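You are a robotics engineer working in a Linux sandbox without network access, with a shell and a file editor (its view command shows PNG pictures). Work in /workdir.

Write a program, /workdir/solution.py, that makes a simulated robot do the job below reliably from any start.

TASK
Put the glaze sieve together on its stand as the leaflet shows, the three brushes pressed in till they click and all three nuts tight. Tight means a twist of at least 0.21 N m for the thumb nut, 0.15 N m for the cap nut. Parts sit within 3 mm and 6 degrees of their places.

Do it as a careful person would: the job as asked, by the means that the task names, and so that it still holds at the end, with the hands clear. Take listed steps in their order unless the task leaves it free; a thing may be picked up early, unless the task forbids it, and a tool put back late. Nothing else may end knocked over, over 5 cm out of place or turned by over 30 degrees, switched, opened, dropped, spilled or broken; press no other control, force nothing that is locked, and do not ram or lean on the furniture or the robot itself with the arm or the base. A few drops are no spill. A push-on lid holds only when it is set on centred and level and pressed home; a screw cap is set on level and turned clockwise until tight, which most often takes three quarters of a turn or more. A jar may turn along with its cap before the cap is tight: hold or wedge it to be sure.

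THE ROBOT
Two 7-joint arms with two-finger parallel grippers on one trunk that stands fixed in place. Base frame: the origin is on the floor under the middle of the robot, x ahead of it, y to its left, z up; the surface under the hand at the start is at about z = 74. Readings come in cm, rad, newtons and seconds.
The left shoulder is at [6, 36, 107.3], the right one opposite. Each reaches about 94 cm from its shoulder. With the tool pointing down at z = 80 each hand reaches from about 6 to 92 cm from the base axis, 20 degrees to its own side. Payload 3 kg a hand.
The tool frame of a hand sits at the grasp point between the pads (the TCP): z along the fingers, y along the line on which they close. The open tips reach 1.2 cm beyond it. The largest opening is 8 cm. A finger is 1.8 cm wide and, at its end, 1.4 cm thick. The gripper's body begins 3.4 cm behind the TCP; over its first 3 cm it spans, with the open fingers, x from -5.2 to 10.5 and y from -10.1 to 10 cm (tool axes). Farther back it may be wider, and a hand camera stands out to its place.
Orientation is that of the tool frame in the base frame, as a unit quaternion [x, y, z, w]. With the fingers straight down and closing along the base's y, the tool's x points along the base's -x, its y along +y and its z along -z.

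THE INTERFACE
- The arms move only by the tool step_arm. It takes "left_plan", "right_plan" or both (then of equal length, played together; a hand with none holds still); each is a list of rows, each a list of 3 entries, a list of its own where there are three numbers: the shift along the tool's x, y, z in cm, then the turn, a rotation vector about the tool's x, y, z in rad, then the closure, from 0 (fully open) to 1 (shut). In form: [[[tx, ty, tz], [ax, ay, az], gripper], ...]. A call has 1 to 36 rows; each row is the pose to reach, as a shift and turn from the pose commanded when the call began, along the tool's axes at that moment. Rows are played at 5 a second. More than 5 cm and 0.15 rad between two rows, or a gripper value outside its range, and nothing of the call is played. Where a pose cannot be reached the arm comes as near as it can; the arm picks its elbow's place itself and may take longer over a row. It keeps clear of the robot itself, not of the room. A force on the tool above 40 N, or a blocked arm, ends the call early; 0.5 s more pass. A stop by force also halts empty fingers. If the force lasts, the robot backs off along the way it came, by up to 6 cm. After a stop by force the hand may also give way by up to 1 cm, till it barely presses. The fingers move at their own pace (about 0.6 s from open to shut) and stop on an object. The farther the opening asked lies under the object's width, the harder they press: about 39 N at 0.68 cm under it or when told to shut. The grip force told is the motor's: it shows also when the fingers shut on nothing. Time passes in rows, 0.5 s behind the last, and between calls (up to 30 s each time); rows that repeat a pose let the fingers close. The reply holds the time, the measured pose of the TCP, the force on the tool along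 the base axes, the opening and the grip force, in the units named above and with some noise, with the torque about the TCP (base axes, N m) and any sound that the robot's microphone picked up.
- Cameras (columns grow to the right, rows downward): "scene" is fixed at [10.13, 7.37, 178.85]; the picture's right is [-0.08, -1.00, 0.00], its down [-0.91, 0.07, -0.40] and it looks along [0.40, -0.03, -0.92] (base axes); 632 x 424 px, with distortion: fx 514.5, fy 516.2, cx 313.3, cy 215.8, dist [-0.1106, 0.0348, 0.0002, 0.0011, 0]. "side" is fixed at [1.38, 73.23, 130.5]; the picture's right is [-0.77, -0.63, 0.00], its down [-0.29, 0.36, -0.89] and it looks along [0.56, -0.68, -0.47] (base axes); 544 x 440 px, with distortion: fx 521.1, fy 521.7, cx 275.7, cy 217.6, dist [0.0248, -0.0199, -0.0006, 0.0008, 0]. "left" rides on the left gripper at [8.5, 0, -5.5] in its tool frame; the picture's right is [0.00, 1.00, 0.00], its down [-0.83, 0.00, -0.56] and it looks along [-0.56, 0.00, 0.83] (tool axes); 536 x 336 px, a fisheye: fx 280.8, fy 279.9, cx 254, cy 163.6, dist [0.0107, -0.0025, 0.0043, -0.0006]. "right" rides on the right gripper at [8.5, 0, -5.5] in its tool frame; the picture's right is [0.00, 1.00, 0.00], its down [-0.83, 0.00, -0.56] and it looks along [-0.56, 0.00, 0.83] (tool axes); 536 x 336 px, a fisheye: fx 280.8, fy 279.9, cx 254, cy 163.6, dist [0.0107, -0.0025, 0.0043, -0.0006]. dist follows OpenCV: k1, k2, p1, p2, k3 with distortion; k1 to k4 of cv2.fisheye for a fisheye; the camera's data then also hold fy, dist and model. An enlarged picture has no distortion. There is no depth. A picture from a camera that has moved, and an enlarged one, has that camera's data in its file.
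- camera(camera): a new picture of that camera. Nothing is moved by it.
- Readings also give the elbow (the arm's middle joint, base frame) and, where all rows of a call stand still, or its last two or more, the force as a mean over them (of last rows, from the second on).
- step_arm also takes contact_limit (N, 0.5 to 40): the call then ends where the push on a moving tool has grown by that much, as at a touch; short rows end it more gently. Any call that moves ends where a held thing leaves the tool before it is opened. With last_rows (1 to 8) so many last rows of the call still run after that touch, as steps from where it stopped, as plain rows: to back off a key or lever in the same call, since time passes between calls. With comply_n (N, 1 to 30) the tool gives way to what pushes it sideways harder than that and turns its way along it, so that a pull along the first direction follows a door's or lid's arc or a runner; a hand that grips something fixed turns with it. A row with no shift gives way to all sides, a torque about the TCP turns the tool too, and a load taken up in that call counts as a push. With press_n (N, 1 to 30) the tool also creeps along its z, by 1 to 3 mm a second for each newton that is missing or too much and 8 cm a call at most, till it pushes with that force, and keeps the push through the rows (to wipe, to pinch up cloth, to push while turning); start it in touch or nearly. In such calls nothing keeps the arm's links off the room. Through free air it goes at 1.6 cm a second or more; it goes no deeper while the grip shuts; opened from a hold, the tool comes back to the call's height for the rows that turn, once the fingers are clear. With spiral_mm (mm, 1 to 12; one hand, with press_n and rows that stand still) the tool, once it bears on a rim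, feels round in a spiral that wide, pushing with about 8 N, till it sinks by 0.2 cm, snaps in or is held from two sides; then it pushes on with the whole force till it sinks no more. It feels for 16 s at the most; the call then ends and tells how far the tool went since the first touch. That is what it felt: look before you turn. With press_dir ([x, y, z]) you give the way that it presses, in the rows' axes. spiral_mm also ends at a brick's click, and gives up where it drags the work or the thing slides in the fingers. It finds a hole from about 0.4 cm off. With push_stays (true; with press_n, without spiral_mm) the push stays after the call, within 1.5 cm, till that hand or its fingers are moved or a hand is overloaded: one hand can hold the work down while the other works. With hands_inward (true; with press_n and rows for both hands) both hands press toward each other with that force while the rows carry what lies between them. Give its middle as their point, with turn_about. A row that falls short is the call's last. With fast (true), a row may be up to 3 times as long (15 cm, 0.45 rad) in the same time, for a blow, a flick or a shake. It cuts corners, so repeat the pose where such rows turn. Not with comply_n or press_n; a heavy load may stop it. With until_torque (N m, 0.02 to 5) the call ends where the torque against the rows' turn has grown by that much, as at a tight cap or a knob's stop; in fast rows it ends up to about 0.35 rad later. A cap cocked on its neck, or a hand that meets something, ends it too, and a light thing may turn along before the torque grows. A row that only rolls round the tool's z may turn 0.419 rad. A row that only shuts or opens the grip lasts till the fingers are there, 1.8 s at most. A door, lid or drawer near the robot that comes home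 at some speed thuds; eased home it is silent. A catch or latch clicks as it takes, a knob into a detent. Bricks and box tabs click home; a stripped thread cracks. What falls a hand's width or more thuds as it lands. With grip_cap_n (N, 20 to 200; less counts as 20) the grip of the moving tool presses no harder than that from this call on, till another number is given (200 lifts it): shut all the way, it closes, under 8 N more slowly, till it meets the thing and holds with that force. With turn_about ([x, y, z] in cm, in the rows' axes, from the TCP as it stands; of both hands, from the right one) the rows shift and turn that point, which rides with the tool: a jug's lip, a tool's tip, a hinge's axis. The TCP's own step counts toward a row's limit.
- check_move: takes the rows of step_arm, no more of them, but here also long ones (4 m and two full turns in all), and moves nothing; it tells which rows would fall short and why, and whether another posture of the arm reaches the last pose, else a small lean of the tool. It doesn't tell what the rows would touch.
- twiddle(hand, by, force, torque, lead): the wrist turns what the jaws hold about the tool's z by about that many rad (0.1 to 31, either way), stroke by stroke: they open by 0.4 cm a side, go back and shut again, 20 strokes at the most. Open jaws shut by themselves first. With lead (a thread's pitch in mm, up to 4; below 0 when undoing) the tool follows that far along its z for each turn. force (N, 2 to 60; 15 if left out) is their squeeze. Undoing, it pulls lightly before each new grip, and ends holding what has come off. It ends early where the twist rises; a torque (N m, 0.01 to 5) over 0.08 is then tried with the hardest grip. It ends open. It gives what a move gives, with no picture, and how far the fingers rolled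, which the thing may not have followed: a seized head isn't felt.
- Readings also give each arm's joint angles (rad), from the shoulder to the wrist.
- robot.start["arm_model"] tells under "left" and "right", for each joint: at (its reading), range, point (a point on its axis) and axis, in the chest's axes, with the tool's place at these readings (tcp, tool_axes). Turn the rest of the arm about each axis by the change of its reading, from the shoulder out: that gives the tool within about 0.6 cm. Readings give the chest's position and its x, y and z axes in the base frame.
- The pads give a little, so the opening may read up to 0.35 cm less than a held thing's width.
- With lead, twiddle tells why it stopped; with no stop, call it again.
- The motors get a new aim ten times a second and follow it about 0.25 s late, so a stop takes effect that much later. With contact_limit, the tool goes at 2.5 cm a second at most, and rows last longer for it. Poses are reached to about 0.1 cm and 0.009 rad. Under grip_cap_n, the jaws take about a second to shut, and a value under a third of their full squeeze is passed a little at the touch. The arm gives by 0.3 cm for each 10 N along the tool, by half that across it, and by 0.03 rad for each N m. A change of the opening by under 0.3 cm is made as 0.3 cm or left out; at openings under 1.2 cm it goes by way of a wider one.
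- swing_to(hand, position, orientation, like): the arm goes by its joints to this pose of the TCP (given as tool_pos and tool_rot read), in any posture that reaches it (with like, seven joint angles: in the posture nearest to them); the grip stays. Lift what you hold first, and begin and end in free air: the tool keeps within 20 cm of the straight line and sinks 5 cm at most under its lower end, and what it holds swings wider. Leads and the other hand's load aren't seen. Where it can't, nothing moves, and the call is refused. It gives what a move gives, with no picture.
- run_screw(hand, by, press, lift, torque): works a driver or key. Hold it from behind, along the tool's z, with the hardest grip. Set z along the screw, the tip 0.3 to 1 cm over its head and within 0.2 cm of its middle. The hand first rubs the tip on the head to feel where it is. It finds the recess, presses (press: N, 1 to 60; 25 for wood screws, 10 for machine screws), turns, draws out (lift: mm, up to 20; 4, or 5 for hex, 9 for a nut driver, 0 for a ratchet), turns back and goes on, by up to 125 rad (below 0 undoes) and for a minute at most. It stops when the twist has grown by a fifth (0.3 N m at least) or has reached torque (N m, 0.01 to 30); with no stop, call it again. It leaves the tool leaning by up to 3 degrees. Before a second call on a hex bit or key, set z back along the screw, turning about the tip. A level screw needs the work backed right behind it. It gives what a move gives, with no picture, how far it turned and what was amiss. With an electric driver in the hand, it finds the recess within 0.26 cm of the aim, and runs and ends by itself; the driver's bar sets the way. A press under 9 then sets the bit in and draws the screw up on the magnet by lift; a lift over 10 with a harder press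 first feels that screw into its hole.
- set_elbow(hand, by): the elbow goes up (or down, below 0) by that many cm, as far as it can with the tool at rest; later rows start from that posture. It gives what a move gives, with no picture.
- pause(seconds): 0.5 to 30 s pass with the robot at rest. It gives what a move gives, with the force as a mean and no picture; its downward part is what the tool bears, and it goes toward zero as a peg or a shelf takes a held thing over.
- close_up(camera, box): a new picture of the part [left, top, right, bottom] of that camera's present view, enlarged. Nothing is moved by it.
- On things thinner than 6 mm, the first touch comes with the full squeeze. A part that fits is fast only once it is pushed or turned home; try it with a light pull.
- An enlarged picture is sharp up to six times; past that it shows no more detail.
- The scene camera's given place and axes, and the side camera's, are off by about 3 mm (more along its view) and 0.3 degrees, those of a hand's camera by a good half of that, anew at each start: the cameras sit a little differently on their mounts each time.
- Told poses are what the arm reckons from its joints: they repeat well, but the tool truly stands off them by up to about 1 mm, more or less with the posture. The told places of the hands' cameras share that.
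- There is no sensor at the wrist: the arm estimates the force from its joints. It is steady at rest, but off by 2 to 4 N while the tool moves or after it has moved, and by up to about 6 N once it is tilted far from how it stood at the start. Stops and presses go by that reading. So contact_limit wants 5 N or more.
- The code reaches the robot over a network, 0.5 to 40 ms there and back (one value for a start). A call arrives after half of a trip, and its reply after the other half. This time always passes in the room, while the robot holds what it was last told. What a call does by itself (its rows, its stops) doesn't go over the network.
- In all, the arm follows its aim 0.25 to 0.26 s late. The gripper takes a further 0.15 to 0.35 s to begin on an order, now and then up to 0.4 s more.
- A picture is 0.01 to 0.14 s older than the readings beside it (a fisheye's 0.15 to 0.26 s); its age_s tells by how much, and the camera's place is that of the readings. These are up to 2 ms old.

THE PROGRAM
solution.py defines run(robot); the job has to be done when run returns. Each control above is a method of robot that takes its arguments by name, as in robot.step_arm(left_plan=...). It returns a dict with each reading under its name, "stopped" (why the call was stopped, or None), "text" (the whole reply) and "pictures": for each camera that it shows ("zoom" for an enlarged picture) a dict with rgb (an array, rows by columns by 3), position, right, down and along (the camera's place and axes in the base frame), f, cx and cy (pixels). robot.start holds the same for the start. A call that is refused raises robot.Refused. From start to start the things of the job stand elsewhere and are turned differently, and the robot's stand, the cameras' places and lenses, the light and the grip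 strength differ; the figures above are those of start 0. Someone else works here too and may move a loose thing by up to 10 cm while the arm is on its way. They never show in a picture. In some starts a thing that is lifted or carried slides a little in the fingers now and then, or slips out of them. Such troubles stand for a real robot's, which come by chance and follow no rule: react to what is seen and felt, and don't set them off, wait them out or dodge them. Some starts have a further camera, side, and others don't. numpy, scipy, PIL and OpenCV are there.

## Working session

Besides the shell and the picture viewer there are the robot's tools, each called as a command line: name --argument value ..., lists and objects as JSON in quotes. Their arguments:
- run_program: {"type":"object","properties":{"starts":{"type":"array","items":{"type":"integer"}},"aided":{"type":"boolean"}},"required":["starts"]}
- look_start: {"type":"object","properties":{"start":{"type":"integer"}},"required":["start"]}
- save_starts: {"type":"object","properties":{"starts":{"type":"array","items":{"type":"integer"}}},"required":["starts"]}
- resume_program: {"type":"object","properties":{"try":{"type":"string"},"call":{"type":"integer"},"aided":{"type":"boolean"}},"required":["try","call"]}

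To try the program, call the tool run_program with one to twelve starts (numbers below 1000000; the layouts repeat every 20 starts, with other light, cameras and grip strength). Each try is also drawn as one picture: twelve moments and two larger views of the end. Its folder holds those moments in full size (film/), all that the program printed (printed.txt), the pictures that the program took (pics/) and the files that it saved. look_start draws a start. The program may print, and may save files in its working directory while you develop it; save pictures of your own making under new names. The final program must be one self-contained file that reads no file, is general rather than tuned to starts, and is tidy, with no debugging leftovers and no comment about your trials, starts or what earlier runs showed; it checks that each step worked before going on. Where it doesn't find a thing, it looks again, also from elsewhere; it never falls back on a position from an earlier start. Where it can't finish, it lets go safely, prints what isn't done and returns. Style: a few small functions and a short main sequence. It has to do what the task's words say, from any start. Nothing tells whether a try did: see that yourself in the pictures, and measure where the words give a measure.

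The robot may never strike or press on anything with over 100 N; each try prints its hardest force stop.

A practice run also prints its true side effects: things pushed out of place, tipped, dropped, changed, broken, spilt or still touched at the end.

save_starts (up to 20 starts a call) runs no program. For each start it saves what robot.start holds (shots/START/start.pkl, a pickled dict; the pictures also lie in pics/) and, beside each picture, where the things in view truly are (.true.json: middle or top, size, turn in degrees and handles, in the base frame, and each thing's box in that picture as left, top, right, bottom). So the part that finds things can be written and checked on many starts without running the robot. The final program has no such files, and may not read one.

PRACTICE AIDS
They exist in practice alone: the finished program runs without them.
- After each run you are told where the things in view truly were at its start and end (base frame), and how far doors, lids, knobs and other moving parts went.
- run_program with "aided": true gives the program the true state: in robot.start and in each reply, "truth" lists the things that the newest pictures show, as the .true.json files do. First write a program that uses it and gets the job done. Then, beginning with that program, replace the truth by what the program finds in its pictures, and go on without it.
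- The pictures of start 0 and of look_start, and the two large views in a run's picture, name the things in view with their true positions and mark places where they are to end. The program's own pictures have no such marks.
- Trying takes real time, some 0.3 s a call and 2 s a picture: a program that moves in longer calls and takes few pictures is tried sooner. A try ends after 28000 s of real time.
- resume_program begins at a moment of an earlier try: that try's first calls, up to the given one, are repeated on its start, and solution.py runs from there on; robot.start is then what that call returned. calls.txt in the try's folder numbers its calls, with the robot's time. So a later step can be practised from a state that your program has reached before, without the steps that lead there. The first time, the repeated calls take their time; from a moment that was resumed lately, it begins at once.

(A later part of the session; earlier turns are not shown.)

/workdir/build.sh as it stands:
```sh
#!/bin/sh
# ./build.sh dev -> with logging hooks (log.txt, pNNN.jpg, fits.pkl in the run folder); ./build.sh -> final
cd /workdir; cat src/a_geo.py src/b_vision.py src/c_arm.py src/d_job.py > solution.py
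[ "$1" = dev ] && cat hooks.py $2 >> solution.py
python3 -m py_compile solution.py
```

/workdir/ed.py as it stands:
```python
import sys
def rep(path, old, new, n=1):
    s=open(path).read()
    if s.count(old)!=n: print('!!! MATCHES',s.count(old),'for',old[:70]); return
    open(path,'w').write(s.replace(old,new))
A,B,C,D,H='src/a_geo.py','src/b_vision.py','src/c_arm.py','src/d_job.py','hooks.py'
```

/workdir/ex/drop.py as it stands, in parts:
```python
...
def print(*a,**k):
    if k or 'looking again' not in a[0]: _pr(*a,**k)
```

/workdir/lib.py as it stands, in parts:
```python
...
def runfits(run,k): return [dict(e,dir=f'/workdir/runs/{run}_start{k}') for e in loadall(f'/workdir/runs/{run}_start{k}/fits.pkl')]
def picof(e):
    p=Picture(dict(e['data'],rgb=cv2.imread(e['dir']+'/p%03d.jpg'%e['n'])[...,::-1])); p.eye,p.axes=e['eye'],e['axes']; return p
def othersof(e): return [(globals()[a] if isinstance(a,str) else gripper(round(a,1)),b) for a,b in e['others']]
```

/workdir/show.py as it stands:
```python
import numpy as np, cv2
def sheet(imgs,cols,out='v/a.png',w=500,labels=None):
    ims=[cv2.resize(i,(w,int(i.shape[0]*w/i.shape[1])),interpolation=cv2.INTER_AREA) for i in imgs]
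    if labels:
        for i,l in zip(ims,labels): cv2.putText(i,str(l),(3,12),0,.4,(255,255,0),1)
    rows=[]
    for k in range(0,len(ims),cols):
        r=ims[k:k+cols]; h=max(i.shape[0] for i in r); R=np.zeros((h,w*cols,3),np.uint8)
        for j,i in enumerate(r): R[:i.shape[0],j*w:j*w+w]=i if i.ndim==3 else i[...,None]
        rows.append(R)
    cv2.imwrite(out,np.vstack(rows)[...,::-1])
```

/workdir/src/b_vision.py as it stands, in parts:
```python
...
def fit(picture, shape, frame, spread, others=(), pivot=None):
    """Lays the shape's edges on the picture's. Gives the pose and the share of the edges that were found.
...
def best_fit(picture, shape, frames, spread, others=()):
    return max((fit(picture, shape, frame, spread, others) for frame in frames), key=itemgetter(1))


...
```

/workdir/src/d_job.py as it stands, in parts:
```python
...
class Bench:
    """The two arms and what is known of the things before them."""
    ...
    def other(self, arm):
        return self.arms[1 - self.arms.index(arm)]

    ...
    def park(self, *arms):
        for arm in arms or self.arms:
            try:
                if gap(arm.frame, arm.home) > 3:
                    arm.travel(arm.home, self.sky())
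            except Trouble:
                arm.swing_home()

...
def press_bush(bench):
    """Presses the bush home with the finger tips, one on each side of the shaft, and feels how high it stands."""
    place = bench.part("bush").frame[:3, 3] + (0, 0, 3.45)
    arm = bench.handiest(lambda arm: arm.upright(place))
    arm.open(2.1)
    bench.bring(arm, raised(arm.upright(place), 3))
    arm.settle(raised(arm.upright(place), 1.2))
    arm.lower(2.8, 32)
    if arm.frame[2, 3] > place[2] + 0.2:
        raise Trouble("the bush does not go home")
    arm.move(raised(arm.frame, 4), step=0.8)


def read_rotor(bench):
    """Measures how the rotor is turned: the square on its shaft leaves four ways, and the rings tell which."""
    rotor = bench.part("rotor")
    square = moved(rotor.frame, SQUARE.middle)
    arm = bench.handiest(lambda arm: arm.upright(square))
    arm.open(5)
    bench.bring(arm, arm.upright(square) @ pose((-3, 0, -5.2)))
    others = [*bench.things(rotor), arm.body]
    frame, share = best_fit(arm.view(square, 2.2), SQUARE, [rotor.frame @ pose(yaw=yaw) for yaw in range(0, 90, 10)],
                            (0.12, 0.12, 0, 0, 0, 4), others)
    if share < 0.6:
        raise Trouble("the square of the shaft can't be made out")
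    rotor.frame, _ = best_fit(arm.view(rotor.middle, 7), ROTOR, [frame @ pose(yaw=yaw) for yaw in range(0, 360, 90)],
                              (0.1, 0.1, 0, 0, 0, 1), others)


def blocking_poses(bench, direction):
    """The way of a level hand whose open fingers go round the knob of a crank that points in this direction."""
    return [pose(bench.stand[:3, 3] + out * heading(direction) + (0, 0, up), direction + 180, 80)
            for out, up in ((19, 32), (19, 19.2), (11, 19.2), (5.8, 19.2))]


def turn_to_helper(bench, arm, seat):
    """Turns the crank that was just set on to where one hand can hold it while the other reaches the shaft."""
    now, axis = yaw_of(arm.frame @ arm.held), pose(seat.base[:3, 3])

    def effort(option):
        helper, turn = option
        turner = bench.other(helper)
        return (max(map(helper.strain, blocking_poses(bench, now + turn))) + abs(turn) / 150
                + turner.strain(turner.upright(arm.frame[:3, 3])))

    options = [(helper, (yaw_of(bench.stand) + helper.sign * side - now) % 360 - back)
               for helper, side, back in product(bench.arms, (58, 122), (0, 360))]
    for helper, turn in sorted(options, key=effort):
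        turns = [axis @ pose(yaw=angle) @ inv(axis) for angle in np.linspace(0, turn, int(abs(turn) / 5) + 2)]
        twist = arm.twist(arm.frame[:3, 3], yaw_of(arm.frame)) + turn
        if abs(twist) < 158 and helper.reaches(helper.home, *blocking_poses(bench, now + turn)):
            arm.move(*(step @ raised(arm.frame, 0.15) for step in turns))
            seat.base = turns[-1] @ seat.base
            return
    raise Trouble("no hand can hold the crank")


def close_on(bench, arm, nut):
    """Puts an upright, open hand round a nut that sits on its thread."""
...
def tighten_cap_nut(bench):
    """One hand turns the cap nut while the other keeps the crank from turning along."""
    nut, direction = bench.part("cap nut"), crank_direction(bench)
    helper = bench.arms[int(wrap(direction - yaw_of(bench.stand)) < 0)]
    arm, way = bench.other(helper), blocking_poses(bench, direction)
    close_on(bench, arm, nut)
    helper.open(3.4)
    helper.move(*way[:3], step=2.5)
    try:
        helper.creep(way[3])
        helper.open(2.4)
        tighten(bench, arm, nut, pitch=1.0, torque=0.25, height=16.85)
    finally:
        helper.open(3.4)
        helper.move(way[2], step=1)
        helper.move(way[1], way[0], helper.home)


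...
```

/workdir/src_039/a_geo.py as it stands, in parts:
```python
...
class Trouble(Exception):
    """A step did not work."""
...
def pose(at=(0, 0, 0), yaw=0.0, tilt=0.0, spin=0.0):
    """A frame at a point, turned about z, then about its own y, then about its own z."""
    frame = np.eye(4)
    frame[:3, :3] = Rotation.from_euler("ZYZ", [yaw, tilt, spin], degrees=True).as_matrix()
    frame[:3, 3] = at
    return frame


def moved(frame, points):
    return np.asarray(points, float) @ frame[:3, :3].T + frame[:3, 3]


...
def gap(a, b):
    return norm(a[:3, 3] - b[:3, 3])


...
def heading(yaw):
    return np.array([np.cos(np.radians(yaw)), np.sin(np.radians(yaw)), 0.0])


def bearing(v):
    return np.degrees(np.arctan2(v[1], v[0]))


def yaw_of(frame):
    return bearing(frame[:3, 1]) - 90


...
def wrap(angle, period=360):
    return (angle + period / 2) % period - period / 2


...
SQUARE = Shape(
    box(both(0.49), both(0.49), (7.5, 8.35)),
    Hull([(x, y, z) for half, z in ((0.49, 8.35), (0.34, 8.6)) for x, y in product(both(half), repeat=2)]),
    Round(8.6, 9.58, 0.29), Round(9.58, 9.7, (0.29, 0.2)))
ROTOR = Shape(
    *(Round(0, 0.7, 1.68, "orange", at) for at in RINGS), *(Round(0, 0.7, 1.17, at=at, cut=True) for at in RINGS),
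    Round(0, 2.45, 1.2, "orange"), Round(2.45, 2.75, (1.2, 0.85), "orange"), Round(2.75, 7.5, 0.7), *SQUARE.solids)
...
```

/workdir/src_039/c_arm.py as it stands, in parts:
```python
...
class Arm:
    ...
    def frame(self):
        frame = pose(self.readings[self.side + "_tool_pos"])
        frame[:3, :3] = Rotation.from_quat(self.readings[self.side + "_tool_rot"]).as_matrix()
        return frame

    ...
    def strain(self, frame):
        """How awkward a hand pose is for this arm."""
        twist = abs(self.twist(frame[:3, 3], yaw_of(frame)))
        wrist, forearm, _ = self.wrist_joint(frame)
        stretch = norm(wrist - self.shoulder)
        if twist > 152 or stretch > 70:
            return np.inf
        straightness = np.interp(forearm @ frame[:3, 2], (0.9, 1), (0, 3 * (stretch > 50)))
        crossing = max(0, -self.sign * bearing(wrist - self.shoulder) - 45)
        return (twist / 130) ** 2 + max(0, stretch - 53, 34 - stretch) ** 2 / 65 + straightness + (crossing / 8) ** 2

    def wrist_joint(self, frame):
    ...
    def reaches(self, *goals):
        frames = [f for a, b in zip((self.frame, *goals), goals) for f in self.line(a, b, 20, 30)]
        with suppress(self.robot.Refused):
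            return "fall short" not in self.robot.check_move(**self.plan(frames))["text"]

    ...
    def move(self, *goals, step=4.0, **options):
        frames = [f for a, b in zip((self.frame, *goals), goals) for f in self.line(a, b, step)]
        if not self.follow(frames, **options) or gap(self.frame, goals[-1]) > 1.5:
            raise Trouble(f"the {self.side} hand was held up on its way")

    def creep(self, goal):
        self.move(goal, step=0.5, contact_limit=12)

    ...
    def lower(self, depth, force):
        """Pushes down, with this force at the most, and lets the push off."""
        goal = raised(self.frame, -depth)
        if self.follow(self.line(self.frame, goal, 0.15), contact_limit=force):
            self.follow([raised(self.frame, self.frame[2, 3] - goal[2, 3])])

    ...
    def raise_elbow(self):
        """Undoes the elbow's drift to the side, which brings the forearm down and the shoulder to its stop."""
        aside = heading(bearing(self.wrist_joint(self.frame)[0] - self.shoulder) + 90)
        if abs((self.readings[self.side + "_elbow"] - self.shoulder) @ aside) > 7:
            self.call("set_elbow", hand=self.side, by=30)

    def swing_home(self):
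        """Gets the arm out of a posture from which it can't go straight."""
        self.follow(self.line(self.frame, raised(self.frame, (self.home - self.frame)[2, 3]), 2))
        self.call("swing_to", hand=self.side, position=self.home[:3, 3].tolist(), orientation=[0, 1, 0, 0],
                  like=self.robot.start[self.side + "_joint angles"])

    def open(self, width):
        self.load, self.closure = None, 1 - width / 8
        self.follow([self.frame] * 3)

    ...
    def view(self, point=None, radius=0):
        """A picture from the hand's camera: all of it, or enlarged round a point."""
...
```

View /workdir/v/a.png

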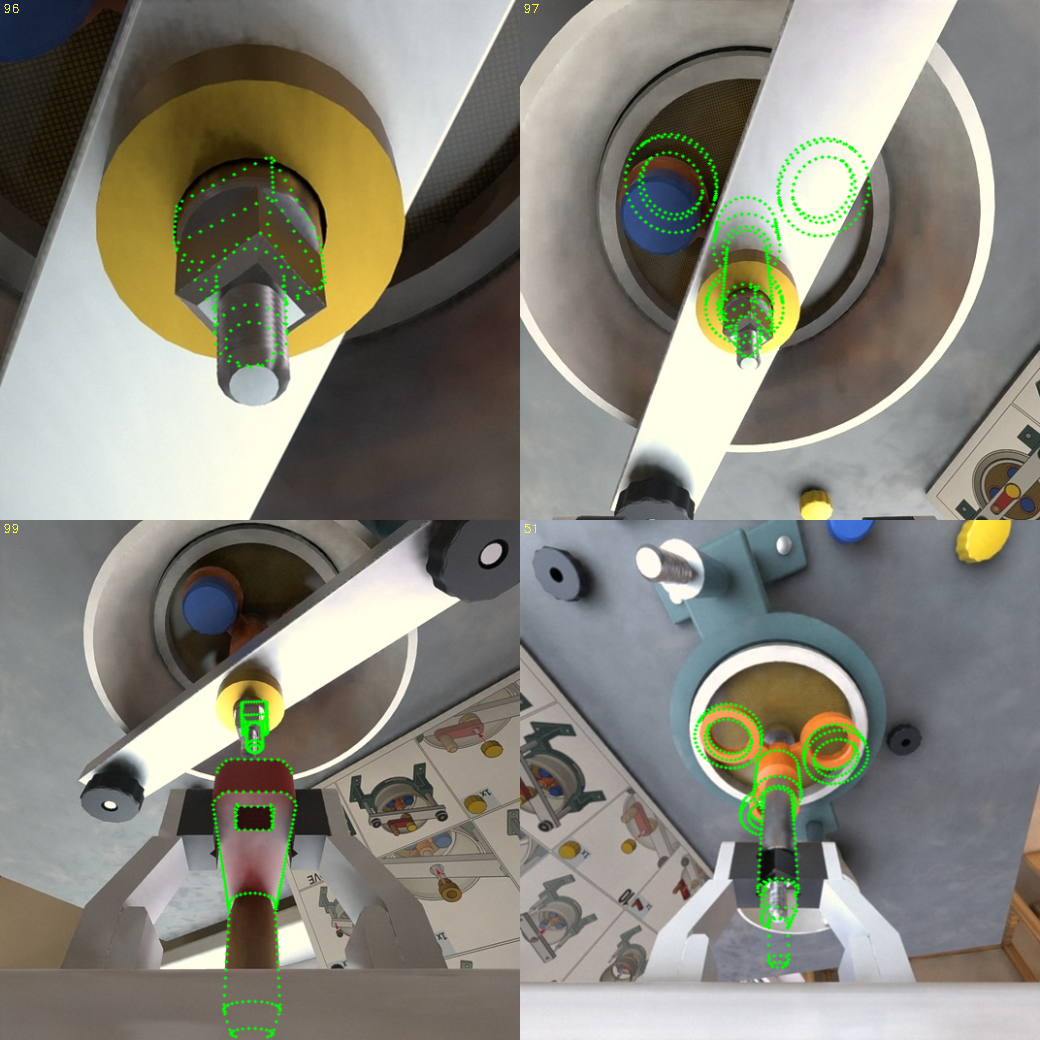

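```bash
cd /workdir && export OMP_NUM_THREADS=1 && cat > t37.py <<'E'
from lib import *
for d in sorted(glob.glob('runs/039_*')+glob.glob('runs/04*_*'))[int(sys.argv[1])::2]:
    E=[e for e in runfits(*d[5:].split('_start')) if e['who']=='read_rotor']
    if not E: continue
    n=E[0]['n']; es=[e for e in E if e['n']==n]; p=picof(es[0]); o=othersof(es[0]); old=max(es,key=lambda e:e['share']); ro=sorted((round(e['share'],2) for e in E if e['n']==n+1),reverse=True)
    F,s=best_fit(p,SQUARE,[e['frame'] for e in es],(.22,.22,0,0,0,4),o)
    print(d[-3:],'%.2f>%.2f dyaw %.1f off %.2f rings %.2f %.2f'%(old['share'],s,wrap(yaw_of(F)-yaw_of(old['out']),90),gap(F,es[0]['frame']),*ro[:2]))
E
(python3 t37.py 0 > /tmp/a0 & python3 t37.py 1 > /tmp/a1; wait); paste /tmp/a0 /tmp/a1
```

```text
300 0.84>0.85 dyaw -0.1 off 0.06 rings 0.71 0.53	301 0.84>0.82 dyaw 0.1 off 0.13 rings 0.77 0.55
302 0.87>0.87 dyaw 0.0 off 0.08 rings 0.76 0.55	303 0.78>0.77 dyaw 0.0 off 0.24 rings 0.51 0.47
304 0.84>0.83 dyaw -0.1 off 0.08 rings 0.74 0.55	308 0.90>0.89 dyaw -0.2 off 0.09 rings 0.75 0.52
309 0.86>0.85 dyaw 1.1 off 0.12 rings 0.80 0.62	312 0.80>0.79 dyaw 2.1 off 0.04 rings 0.71 0.54
314 0.86>0.86 dyaw 0.0 off 0.07 rings 0.76 0.57	315 0.85>0.84 dyaw 0.1 off 0.02 rings 0.75 0.55
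317 0.88>0.88 dyaw 0.1 off 0.19 rings 0.74 0.52	319 0.84>0.83 dyaw 0.1 off 0.04 rings 0.75 0.54
405 0.88>0.87 dyaw 0.1 off 0.12 rings 0.76 0.48	406 0.86>0.86 dyaw -0.1 off 0.19 rings 0.70 0.52
407 0.83>0.82 dyaw -0.1 off 0.11 rings 0.78 0.57	410 0.84>0.84 dyaw -0.1 off 0.24 rings 0.75 0.56
411 0.83>0.82 dyaw 0.0 off 0.09 rings 0.75 0.49	413 0.86>0.86 dyaw 0.0 off 0.13 rings 0.75 0.54
416 0.81>0.81 dyaw 1.0 off 0.08 rings 0.76 0.56	418 0.77>0.76 dyaw 1.3 off 0.12 rings 0.60 0.55
425 0.87>0.86 dyaw 0.1 off 0.05 rings 0.71 0.51	431 0.84>0.84 dyaw -0.1 off 0.10 rings 0.73 0.53
433 0.86>0.85 dyaw -0.2 off 0.10 rings 0.76 0.56	436 0.84>0.83 dyaw 0.1 off 0.07 rings 0.77 0.59
500 0.85>0.85 dyaw -0.1 off 0.19 rings 0.76 0.53	501 0.84>0.84 dyaw -1.2 off 0.05 rings 0.77 0.58
502 0.87>0.86 dyaw -0.0 off 0.10 rings 0.74 0.58	503 0.88>0.87 dyaw -0.1 off 0.08 rings 0.78 0.61
504 0.84>0.84 dyaw 0.2 off 0.13 rings 0.71 0.54	505 0.63>0.81 dyaw 10.5 off 0.31 rings 0.51 0.44
507 0.83>0.83 dyaw 1.0 off 0.05 rings 0.81 0.54	508 0.90>0.89 dyaw 1.0 off 0.02 rings 0.80 0.58
510 0.85>0.84 dyaw 0.1 off 0.08 rings 0.70 0.57	518 0.84>0.82 dyaw 1.3 off 0.06 rings 0.77 0.57
```

```bash
cd /workdir && export OMP_NUM_THREADS=1 && cat >> t37.py <<'E'
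    e=[e for e in E if e['n']==n+1][0]; p=picof(e); o=othersof(e)
    R=sorted((fit(p,ROTOR,F@pose(yaw=y),(.2,.2,0,1.5,1.5,1),o)[::-1] for y in range(0,360,90)),key=first,reverse=True)
    print('NEW',d[-3:],'%.2f %.2f dy %.1f'%(R[0][0],R[1][0],wrap(yaw_of(R[0][1])-yaw_of(F),90)))
E
(python3 t37.py 0 > /tmp/a0 & python3 t37.py 1 > /tmp/a1; wait); grep -h NEW /tmp/a0 /tmp/a1 | cut -c5- | paste - - - -
```

```text
300 0.76 0.56 dy -0.3	302 0.78 0.58 dy -0.4	304 0.75 0.59 dy -0.2	309 0.80 0.63 dy -1.1
314 0.77 0.60 dy -0.2	317 0.72 0.56 dy 0.1	405 0.78 0.55 dy 0.0	407 0.78 0.59 dy 0.4
411 0.75 0.53 dy 0.1	416 0.77 0.58 dy -0.1	425 0.73 0.53 dy 0.2	433 0.77 0.60 dy -0.4
500 0.75 0.54 dy -0.2	502 0.75 0.59 dy 0.0	504 0.75 0.57 dy -0.4	507 0.81 0.57 dy -0.3
510 0.79 0.61 dy 0.1	301 0.76 0.58 dy 0.2	303 0.52 0.52 dy -0.7	308 0.77 0.55 dy -0.1
312 0.72 0.57 dy -0.6	315 0.76 0.54 dy 0.3	319 0.74 0.52 dy 0.6	406 0.76 0.56 dy 0.5
410 0.77 0.56 dy 0.3	413 0.75 0.56 dy 0.3	418 0.77 0.57 dy -0.2	431 0.72 0.55 dy 0.1
436 0.78 0.59 dy -0.1	501 0.76 0.61 dy 1.3	503 0.78 0.61 dy 0.3	505 0.63 0.55 dy 0.3
508 0.78 0.59 dy -0.2	518 0.81 0.60 dy 0.1		
```

```bash
cd /workdir && export OMP_NUM_THREADS=1 && sed -i 's/(.2,.2,0,1.5,1.5,1),o)/(0,0,0,1.5,1.5,1),o,pose(moved(F,SQUARE.middle)))/' t37.py && (python3 t37.py 0 > /tmp/a0 & python3 t37.py 1 > /tmp/a1; wait); grep -h NEW /tmp/a0 /tmp/a1 | cut -c5-17 | paste - - - - - -
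```

```text
300 0.76 0.56	302 0.78 0.59	304 0.73 0.57	309 0.80 0.64	314 0.78 0.59	317 0.71 0.56
405 0.77 0.54	407 0.79 0.60	411 0.75 0.53	416 0.77 0.57	425 0.72 0.53	433 0.77 0.58
500 0.73 0.54	502 0.76 0.58	504 0.76 0.57	507 0.81 0.56	510 0.80 0.60	301 0.75 0.57
303 0.55 0.52	308 0.77 0.56	312 0.72 0.55	315 0.75 0.55	319 0.75 0.52	406 0.75 0.57
410 0.77 0.55	413 0.75 0.56	418 0.76 0.57	431 0.73 0.56	436 0.77 0.60	501 0.76 0.63
503 0.78 0.62	505 0.63 0.53	508 0.79 0.61	518 0.81 0.59		
```

```bash
cd /workdir && python3 - <<'E'
from ed import *
rep(D,'''                            (0.12, 0.12, 0, 0, 0, 4), others)
    if share < 0.6:
        raise Trouble("the square of the shaft can't be made out")
    rotor.frame, _ = best_fit(arm.view(rotor.middle, 7), ROTOR, [frame @ pose(yaw=yaw) for yaw in range(0, 360, 90)],
                              (0.1, 0.1, 0, 0, 0, 1), others)
''','''                            (0.22, 0.22, 0, 0, 0, 4), others)
    if share < 0.66:
        raise Trouble("the square of the shaft can't be made out")
    picture = arm.view(rotor.middle, 7)
    rotor.frame = max((frame @ pose(yaw=yaw) for yaw in range(0, 360, 90)),
                      key=lambda way: fit(picture, ROTOR, way, (0, 0, 0, 1.5, 1.5, 1), others, pose(square))[1])
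''')
rep(D,'''def blocking_poses(bench, direction):
    """The way of a level hand whose open fingers go round the knob of a crank that points in this direction."""
    return [pose(bench.stand[:3, 3] + out * heading(direction) + (0, 0, up), direction + 180, 80)
            for out, up in ((19, 32), (19, 19.2), (11, 19.2), (5.8, 19.2))]
''','''def blocking_poses(bench, helper, direction):
    """The way of a level hand whose open fingers go round the knob of a crank that points in this direction."""
    return [helper.home, pose((46, 38 * helper.sign, 108), -90 * helper.sign, 80),
            *(pose(bench.stand[:3, 3] + out * heading(direction) + (0, 0, up), direction + 180, 80)
              for out, up in ((19, 32), (19, 19.2), (11, 19.2), (5.8, 19.2)))]
''')
rep(D,"blocking_poses(bench, now + turn))) + abs","blocking_poses(bench, helper, now + turn))) + abs")
rep(D,"helper.reaches(helper.home, *blocking_poses(bench, now + turn))","helper.reaches(*blocking_poses(bench, helper, now + turn))")
rep(D,'''    arm, way = bench.other(helper), blocking_poses(bench, direction)
    close_on(bench, arm, nut)
    helper.open(3.4)
    helper.move(*way[:3], step=2.5)
    try:
        helper.creep(way[3])
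''','''    arm, (*way, at_knob) = bench.other(helper), blocking_poses(bench, helper, direction)
    close_on(bench, arm, nut)
    helper.open(3.4)
    helper.move(*way, step=2.5)
    try:
        helper.creep(at_knob)
''')
rep(D,'''        helper.move(way[2], step=1)
        helper.move(way[1], way[0], helper.home)
''','''        helper.move(way.pop(), step=1)
        helper.move(*reversed(way))
''')
rep(D,"arm.lower(2.8, 32)","arm.lower(2.8, 30)")
E
cat > ex/helper.py <<'E'

def _run(robot):
    b=Bench(robot); b.park()
    for xy,yaw in [((56,7),7),((51,8),6),((51,12),-1),((53,-5),-6),((64,-13),-12),((67,12),2),((68,1),-11),((61,13),-13),((55,-9),-9),((58,3),2),((63,7),9),((51,-3),-6)]:
        b.stand=pose((*xy,74),yaw); out=[]
        for h,side in product(b.arms,(58,122)):
            way=blocking_poses(b,h,yaw+h.sign*side); s=max(map(h.strain,way))
            if s>4.5: continue
            ok=h.reaches(*way); res='-'
            if ok:
                try:
                    h.move(*way[:3],step=2.5); q=np.array(h.readings[h.side+'_joint angles']); h.move(way[1],way[0]); res='OK %s'%q.round(1)
                    h.raise_elbow()
                except Trouble: res='FAIL'; h.swing_home()
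            print(xy,h.side,side,'%.1f'%s,ok,res)
E
./build.sh dev ex/helper.py
```

```text
(no output)
```

run_program --starts '[18]' --aided true

```text
start 18: the program ran to its end; ended at 637 s after 161 calls; force stops 0; side effects: none; picture: runs/042_start18/film.png
truly, at the start (base frame, cm): mesh screen middle [63.3, 34.3, 75.8], turned 15.0 degrees; brush rotor middle [45.8, -16.2, 78.9], turned -94.0 degrees; sieve hopper middle [88.3, 26.2, 77.0], turned -80.0 degrees; sieve bridge middle [71.1, -35.6, 74.6], turned 92.0 degrees; brass bush middle [77.7, -9.8, 75.1], turned 123.0 degrees; sieve crank middle [81.5, 0.3, 76.3], turned 136.0 degrees; sieve brush middle [59.1, -36.6, 75.7], turned 93.0 degrees; sieve brush middle [48.9, -33.5, 75.7], turned 89.0 degrees; sieve brush middle [58.3, 9.0, 75.7], turned 142.0 degrees; thumb nut middle [52.3, 8.0, 74.7], turned 92.0 degrees; thumb nut middle [77.3, 12.3, 74.7], turned 138.0 degrees; cap nut middle [54.7, 1.2, 74.9], turned 15.0 degrees; catch bowl middle [67.8, 1.1, 76.3], turned -11.0 degrees
truly, at the end (base frame, cm): mesh screen middle [63.3, 34.3, 75.8], turned 15.0 degrees; brush rotor middle [45.8, -16.2, 78.9], turned -94.0 degrees; sieve hopper middle [88.3, 26.2, 77.0], turned -80.0 degrees; sieve bridge middle [71.1, -35.6, 74.6], turned 92.0 degrees; brass bush middle [77.7, -9.8, 75.1], turned 123.0 degrees; sieve crank middle [81.5, 0.3, 76.3], turned 136.0 degrees; sieve brush middle [59.1, -36.6, 75.7], turned 93.0 degrees; sieve brush middle [48.9, -33.5, 75.7], turned 89.0 degrees; sieve brush middle [58.3, 9.0, 75.7], turned 142.0 degrees; thumb nut middle [52.3, 8.0, 74.7], turned 92.0 degrees; thumb nut middle [77.3, 12.3, 74.7], turned 138.0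 degrees; cap nut middle [54.7, 1.2, 74.9], turned 15.0 degrees
7  1.6  0.3  1.5 -1.8]
(56, 7) left 122 1.6 True OK [ 1.3 -1.5 -1.5  2.8  2.1  0.2 -3.6]
(56, 7) right 122 0.1 True OK [ 1.8 -1.4 -1.5  2.6  2.1  0.2 -3.5]
(51, 8) left 58 0.9 True OK [ 2.  -1.3 -1.8  1.8  0.4  1.5 -1.9]
(51, 8) left 122 2.9 False -
(51, 8) right 58 2.8 True OK [ 2.5 -1.3 -1.9  1.5  0.5  1.5 -1.8]
(51, 8) right 122 0.7 True OK [ 1.7 -1.  -1.4  2.8  2.2  0.6 -3.4]
(51, 12) left 58 2.2 True OK [ 2.1 -1.3 -1.9  1.6  0.4  1.7 -1.8]
(51, 12) left 122 1.2 True OK [ 0.9 -1.2 -1.3  3.   1.3  0.6 -2.6]
(51, 12) right 58 1.4 True OK [ 2.4 -1.2 -1.9  1.7  0.6  1.3 -2. ]
(51, 12) right 122 0.9 True OK [ 1.7 -0.7 -1.3  2.8  2.6  1.  -3.4]
(53, -5) left 58 3.5 True OK [ 2.5 -1.3 -1.9  1.4  0.5  1.6 -1.8]
(53, -5) left 122 0.5 True OK [ 1.6 -1.1 -1.4  2.8  2.   0.6 -3.2]
(53, -5) right 58 1.1 True OK [ 2.1 -1.1 -1.9  1.7  0.6  1.5 -2. ]
(53, -5) right 122 2.3 True OK [ 1.  -0.8 -1.1  3.   2.1  0.8 -3.1]
(64, -13) left 122 0.1 True OK [ 2.1 -1.2 -1.6  2.3  1.8  0.4 -3.1]
(64, -13) right 58 3.9 True OK [ 2.3 -1.2 -2.   1.3  0.6  1.7 -1.9]
(64, -13) right 122 0.4 True OK [ 1.1 -0.6 -1.3  2.8  2.   1.  -3. ]
(67, 12) left 122 0.1 True OK [ 1.4 -1.1 -1.5  2.5  1.6  0.6 -2.8]
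(67, 12) right 122 0.1 True OK [ 2.2 -0.6 -1.8  2.4  2.2  0.9 -3.1]
(68, 1) left 122 0.1 True OK [ 1.8 -1.  -1.7  2.3  1.4  0.7 -2.7]
(68, 1) right 122 0.1 True OK [ 1.7 -0.3 -1.4  2.6  2.5  1.2 -3. ]
(61, 13) left 122 0.1 True OK [ 1.4 -0.9 -1.7  2.5  1.2  1.  -2.5]
(61, 13) right 58 1.7 True OK [ 2.6 -1.1 -2.1  1.6  0.9  1.3 -2.1]
(61, 13) right 122 0.1 True OK [ 2.1 -0.6 -1.5  2.6  2.9  1.1 -3.6]
(55, -9) left 122 0.1 True OK [ 1.7 -0.7 -1.4  2.7  2.   0.8 -3.1]
(55, -9) right 58 1.3 True OK [ 2.1 -1.1 -2.   1.7  0.6  1.6 -2. ]
(55, -9) right 122 2.1 True OK [ 0.9 -0.8 -1.   3.   2.   0.9 -3. ]
(58, 3) left 58 3.4 True OK [ 2.4 -1.2 -2.   1.4  0.6  1.7 -1.9]
(58, 3) left 122 0.5 True OK [ 1.2 -0.6 -1.2  2.8  2.   1.  -3. ]
(58, 3) right 58 4.5 True OK [ 2.6 -1.3 -2.   1.2  0.6  1.7 -1.9]
(58, 3) right 122 0.2 True OK [ 1.4 -0.4 -1.2  2.8  2.2  1.1 -2.9]
(63, 7) left 58 3.7 True OK [ 2.4 -1.2 -2.1  1.3  0.6  1.7 -1.9]
(63, 7) left 122 0.4 True OK [ 1.1 -0.4 -1.1  2.8  2.2  1.1 -3. ]
(63, 7) right 122 0.1 True OK [ 2.  -0.5 -1.7  2.5  2.   1.1 -2.8]
(51, -3) left 58 2.7 True OK [ 2.5 -1.1 -2.1  1.5  0.7  1.7 -2. ]
(51, -3) left 122 0.9 True OK [ 0.9 -0.4 -0.8  2.9  2.1  1.2 -2.9]
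(51, -3) right 58 0.7 True OK [ 0.5  0.7 -0.7  1.7  1.6  2.4 -2.4]
(51, -3) right 122 3.1 False -
real 270 s
```

```bash
cd /workdir && cat > ex/helper.py <<'E'

def _run(robot):
    b=Bench(robot); b.park(); lim=np.array(robot.start['arm_model']['right']['range'])
    for xy,yaw,hi,side in [((56,7),7,1,122),((51,8),6,1,122),((51,8),6,0,58),((51,12),-1,1,122),((51,12),-1,0,122),((64,-13),-12,0,122),((61,13),-13,1,122),((61,13),-13,1,58),((68,1),-11,1,122)]:
        b.stand=pose((*xy,74),yaw); h=b.arms[hi]; s=h.sign; out=[]
        for via,elb in ((pose((46,38*s,108),-90*s,80),1),(pose((55,36*s,108),-90*s,135),0),(pose((55,36*s,108),-90*s,135),1),(pose((55,30*s,108),-90*s,180),0)):
            way=blocking_poses(b,h,yaw+s*side)
            try:
                h.move(via,step=2.5)
                if elb: h.raise_elbow()
                h.move(way[2],step=2.5)
                q=np.array(h.readings[h.side+'_joint angles']); m=abs(lim-q[:,None]).min(axis=1)
                res='%s ez%d q6 %.1f j%d %.1f'%('OK' if h.reaches(*way[3:]) else 'no',h.readings[h.side+'_elbow'][2],q[5],m.argmin()+1,m.min()); h.move(via,way[0])
            except Trouble: res='FAIL'
            h.swing_home(); h.raise_elbow(); out.append(res)
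        print(xy,h.side,side,' | '.join(out))
E
./build.sh dev ex/helper.py
```

```text
(no output)
```

run_program --starts '[18]' --aided true

```text
start 18: the program ran to its end; ended at 717 s after 255 calls; force stops 0; side effects: none; picture: runs/043_start18/film.png
truly, at the start (base frame, cm): mesh screen middle [63.3, 34.3, 75.8], turned 15.0 degrees; brush rotor middle [45.8, -16.2, 78.9], turned -94.0 degrees; sieve hopper middle [88.3, 26.2, 77.0], turned -80.0 degrees; sieve bridge middle [71.1, -35.6, 74.6], turned 92.0 degrees; brass bush middle [77.7, -9.8, 75.1], turned 123.0 degrees; sieve crank middle [81.5, 0.3, 76.3], turned 136.0 degrees; sieve brush middle [59.1, -36.6, 75.7], turned 93.0 degrees; sieve brush middle [48.9, -33.5, 75.7], turned 89.0 degrees; sieve brush middle [58.3, 9.0, 75.7], turned 142.0 degrees; thumb nut middle [52.3, 8.0, 74.7], turned 92.0 degrees; thumb nut middle [77.3, 12.3, 74.7], turned 138.0 degrees; cap nut middle [54.7, 1.2, 74.9], turned 15.0 degrees; catch bowl middle [67.8, 1.1, 76.3], turned -11.0 degrees
truly, at the end (base frame, cm): mesh screen middle [63.3, 34.3, 75.8], turned 15.0 degrees; brush rotor middle [45.8, -16.2, 78.9], turned -94.0 degrees; sieve hopper middle [88.3, 26.2, 77.0], turned -80.0 degrees; sieve bridge middle [71.1, -35.6, 74.6], turned 92.0 degrees; brass bush middle [77.7, -9.8, 75.1], turned 123.0 degrees; sieve crank middle [81.5, 0.3, 76.3], turned 136.0 degrees; sieve brush middle [59.1, -36.6, 75.7], turned 93.0 degrees; sieve brush middle [48.9, -33.5, 75.7], turned 89.0 degrees; sieve brush middle [58.3, 9.0, 75.7], turned 142.0 degrees; thumb nut middle [52.3, 8.0, 74.7], turned 92.0 degrees; thumb nut middle [77.3, 12.3, 74.7], turned 138.0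 degrees; cap nut middle [54.7, 1.2, 74.9], turned 15.0 degrees
(56, 7) right 122 OK ez138 q6 1.6 j4 0.3 | OK ez139 q6 1.4 j4 0.3 | OK ez133 q6 0.9 j4 0.4 | OK ez139 q6 1.4 j4 0.3
(51, 8) right 122 OK ez135 q6 1.7 j4 0.1 | OK ez139 q6 1.3 j4 0.2 | OK ez139 q6 1.3 j4 0.2 | OK ez139 q6 1.3 j4 0.2
(51, 8) left 58 OK ez125 q6 1.8 j3 0.6 | OK ez128 q6 2.3 j6 0.8 | OK ez128 q6 2.3 j6 0.8 | OK ez128 q6 2.2 j6 1.0
(51, 12) right 122 OK ez138 q6 1.1 j4 0.2 | OK ez139 q6 1.2 j5 0.2 | OK ez139 q6 1.2 j5 0.1 | OK ez139 q6 1.2 j4 0.2
(51, 12) left 122 OK ez136 q6 2.1 j4 0.0 | OK ez138 q6 1.4 j4 0.0 | OK ez137 q6 1.3 j4 0.0 | OK ez138 q6 1.4 j4 0.0
(64, -13) left 122 OK ez134 q6 1.1 j1 0.6 | OK ez137 q6 1.4 j5 0.6 | OK ez136 q6 1.4 j5 0.6 | OK ez137 q6 1.4 j5 0.7
(61, 13) right 122 OK ez133 q6 1.1 j5 0.0 | OK ez132 q6 1.1 j5 0.0 | OK ez132 q6 1.1 j7 0.0 | FAIL
(61, 13) right 58 OK ez120 q6 1.4 j1 0.2 | OK ez124 q6 2.0 j2 1.0 | OK ez124 q6 2.1 j2 0.9 | OK ez125 q6 1.9 j2 1.0
(68, 1) right 122 OK ez137 q6 1.4 j5 0.1 | OK ez139 q6 1.3 j5 0.3 | OK ez139 q6 1.3 j5 0.3 | OK ez139 q6 1.3 j5 0.3
real 322 s
```

```bash
cd /workdir && export OMP_NUM_THREADS=1 && (timeout 280 python3 bench3.py 0 > /tmp/b0 &  timeout 280 python3 bench3.py 1 > /tmp/b1; wait); cat /tmp/b0 /tmp/b1 | sort -n > /tmp/old; python3 - <<'E'
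from ed import *
rep(D,"pose((46, 38 * helper.sign, 108), -90 * helper.sign, 80)","pose((55, 36 * helper.sign, 108), -90 * helper.sign, 135)")
rep(C,'''        return (twist / 130) ** 2 + max(0, stretch - 53, 34 - stretch) ** 2 / 65 + straightness + (crossing / 8) ** 2
''','''        ahead, aside, _ = moved(pose(yaw=-bearing(forearm)), frame[:3, 2] - forearm)
        bent_back = max(0, ahead + 0.15 - 2 * abs(aside))
        return ((twist / 130) ** 2 + max(0, stretch - 53, 34 - stretch) ** 2 / 65 + straightness + (crossing / 8) ** 2
                + 8 * bent_back)
''')
E
(timeout 280 python3 bench3.py 0 > /tmp/b0 &  timeout 280 python3 bench3.py 1 > /tmp/b1; wait); cat /tmp/b0 /tmp/b1 | sort -n > /tmp/new; git diff --no-index --word-diff=porcelain /tmp/old /tmp/new | grep '^[+-]' | tr '\n' ' '; wc -l /tmp/new; grep -c FAIL /tmp/new
```

```text
16 /tmp/new
0bash: git: command not found
```

```bash
cd /workdir && python3 - <<'E'
O={l.split()[0]:l.split() for l in open('/tmp/old')}; N={l.split()[0]:l.split() for l in open('/tmp/new')}
for k in N:
    if k in O and O[k]!=N[k]: print(k,[(a,b) for a,b in zip(O[k],N[k]) if a!=b])
E
./build.sh dev
```

```text
(no output)
```

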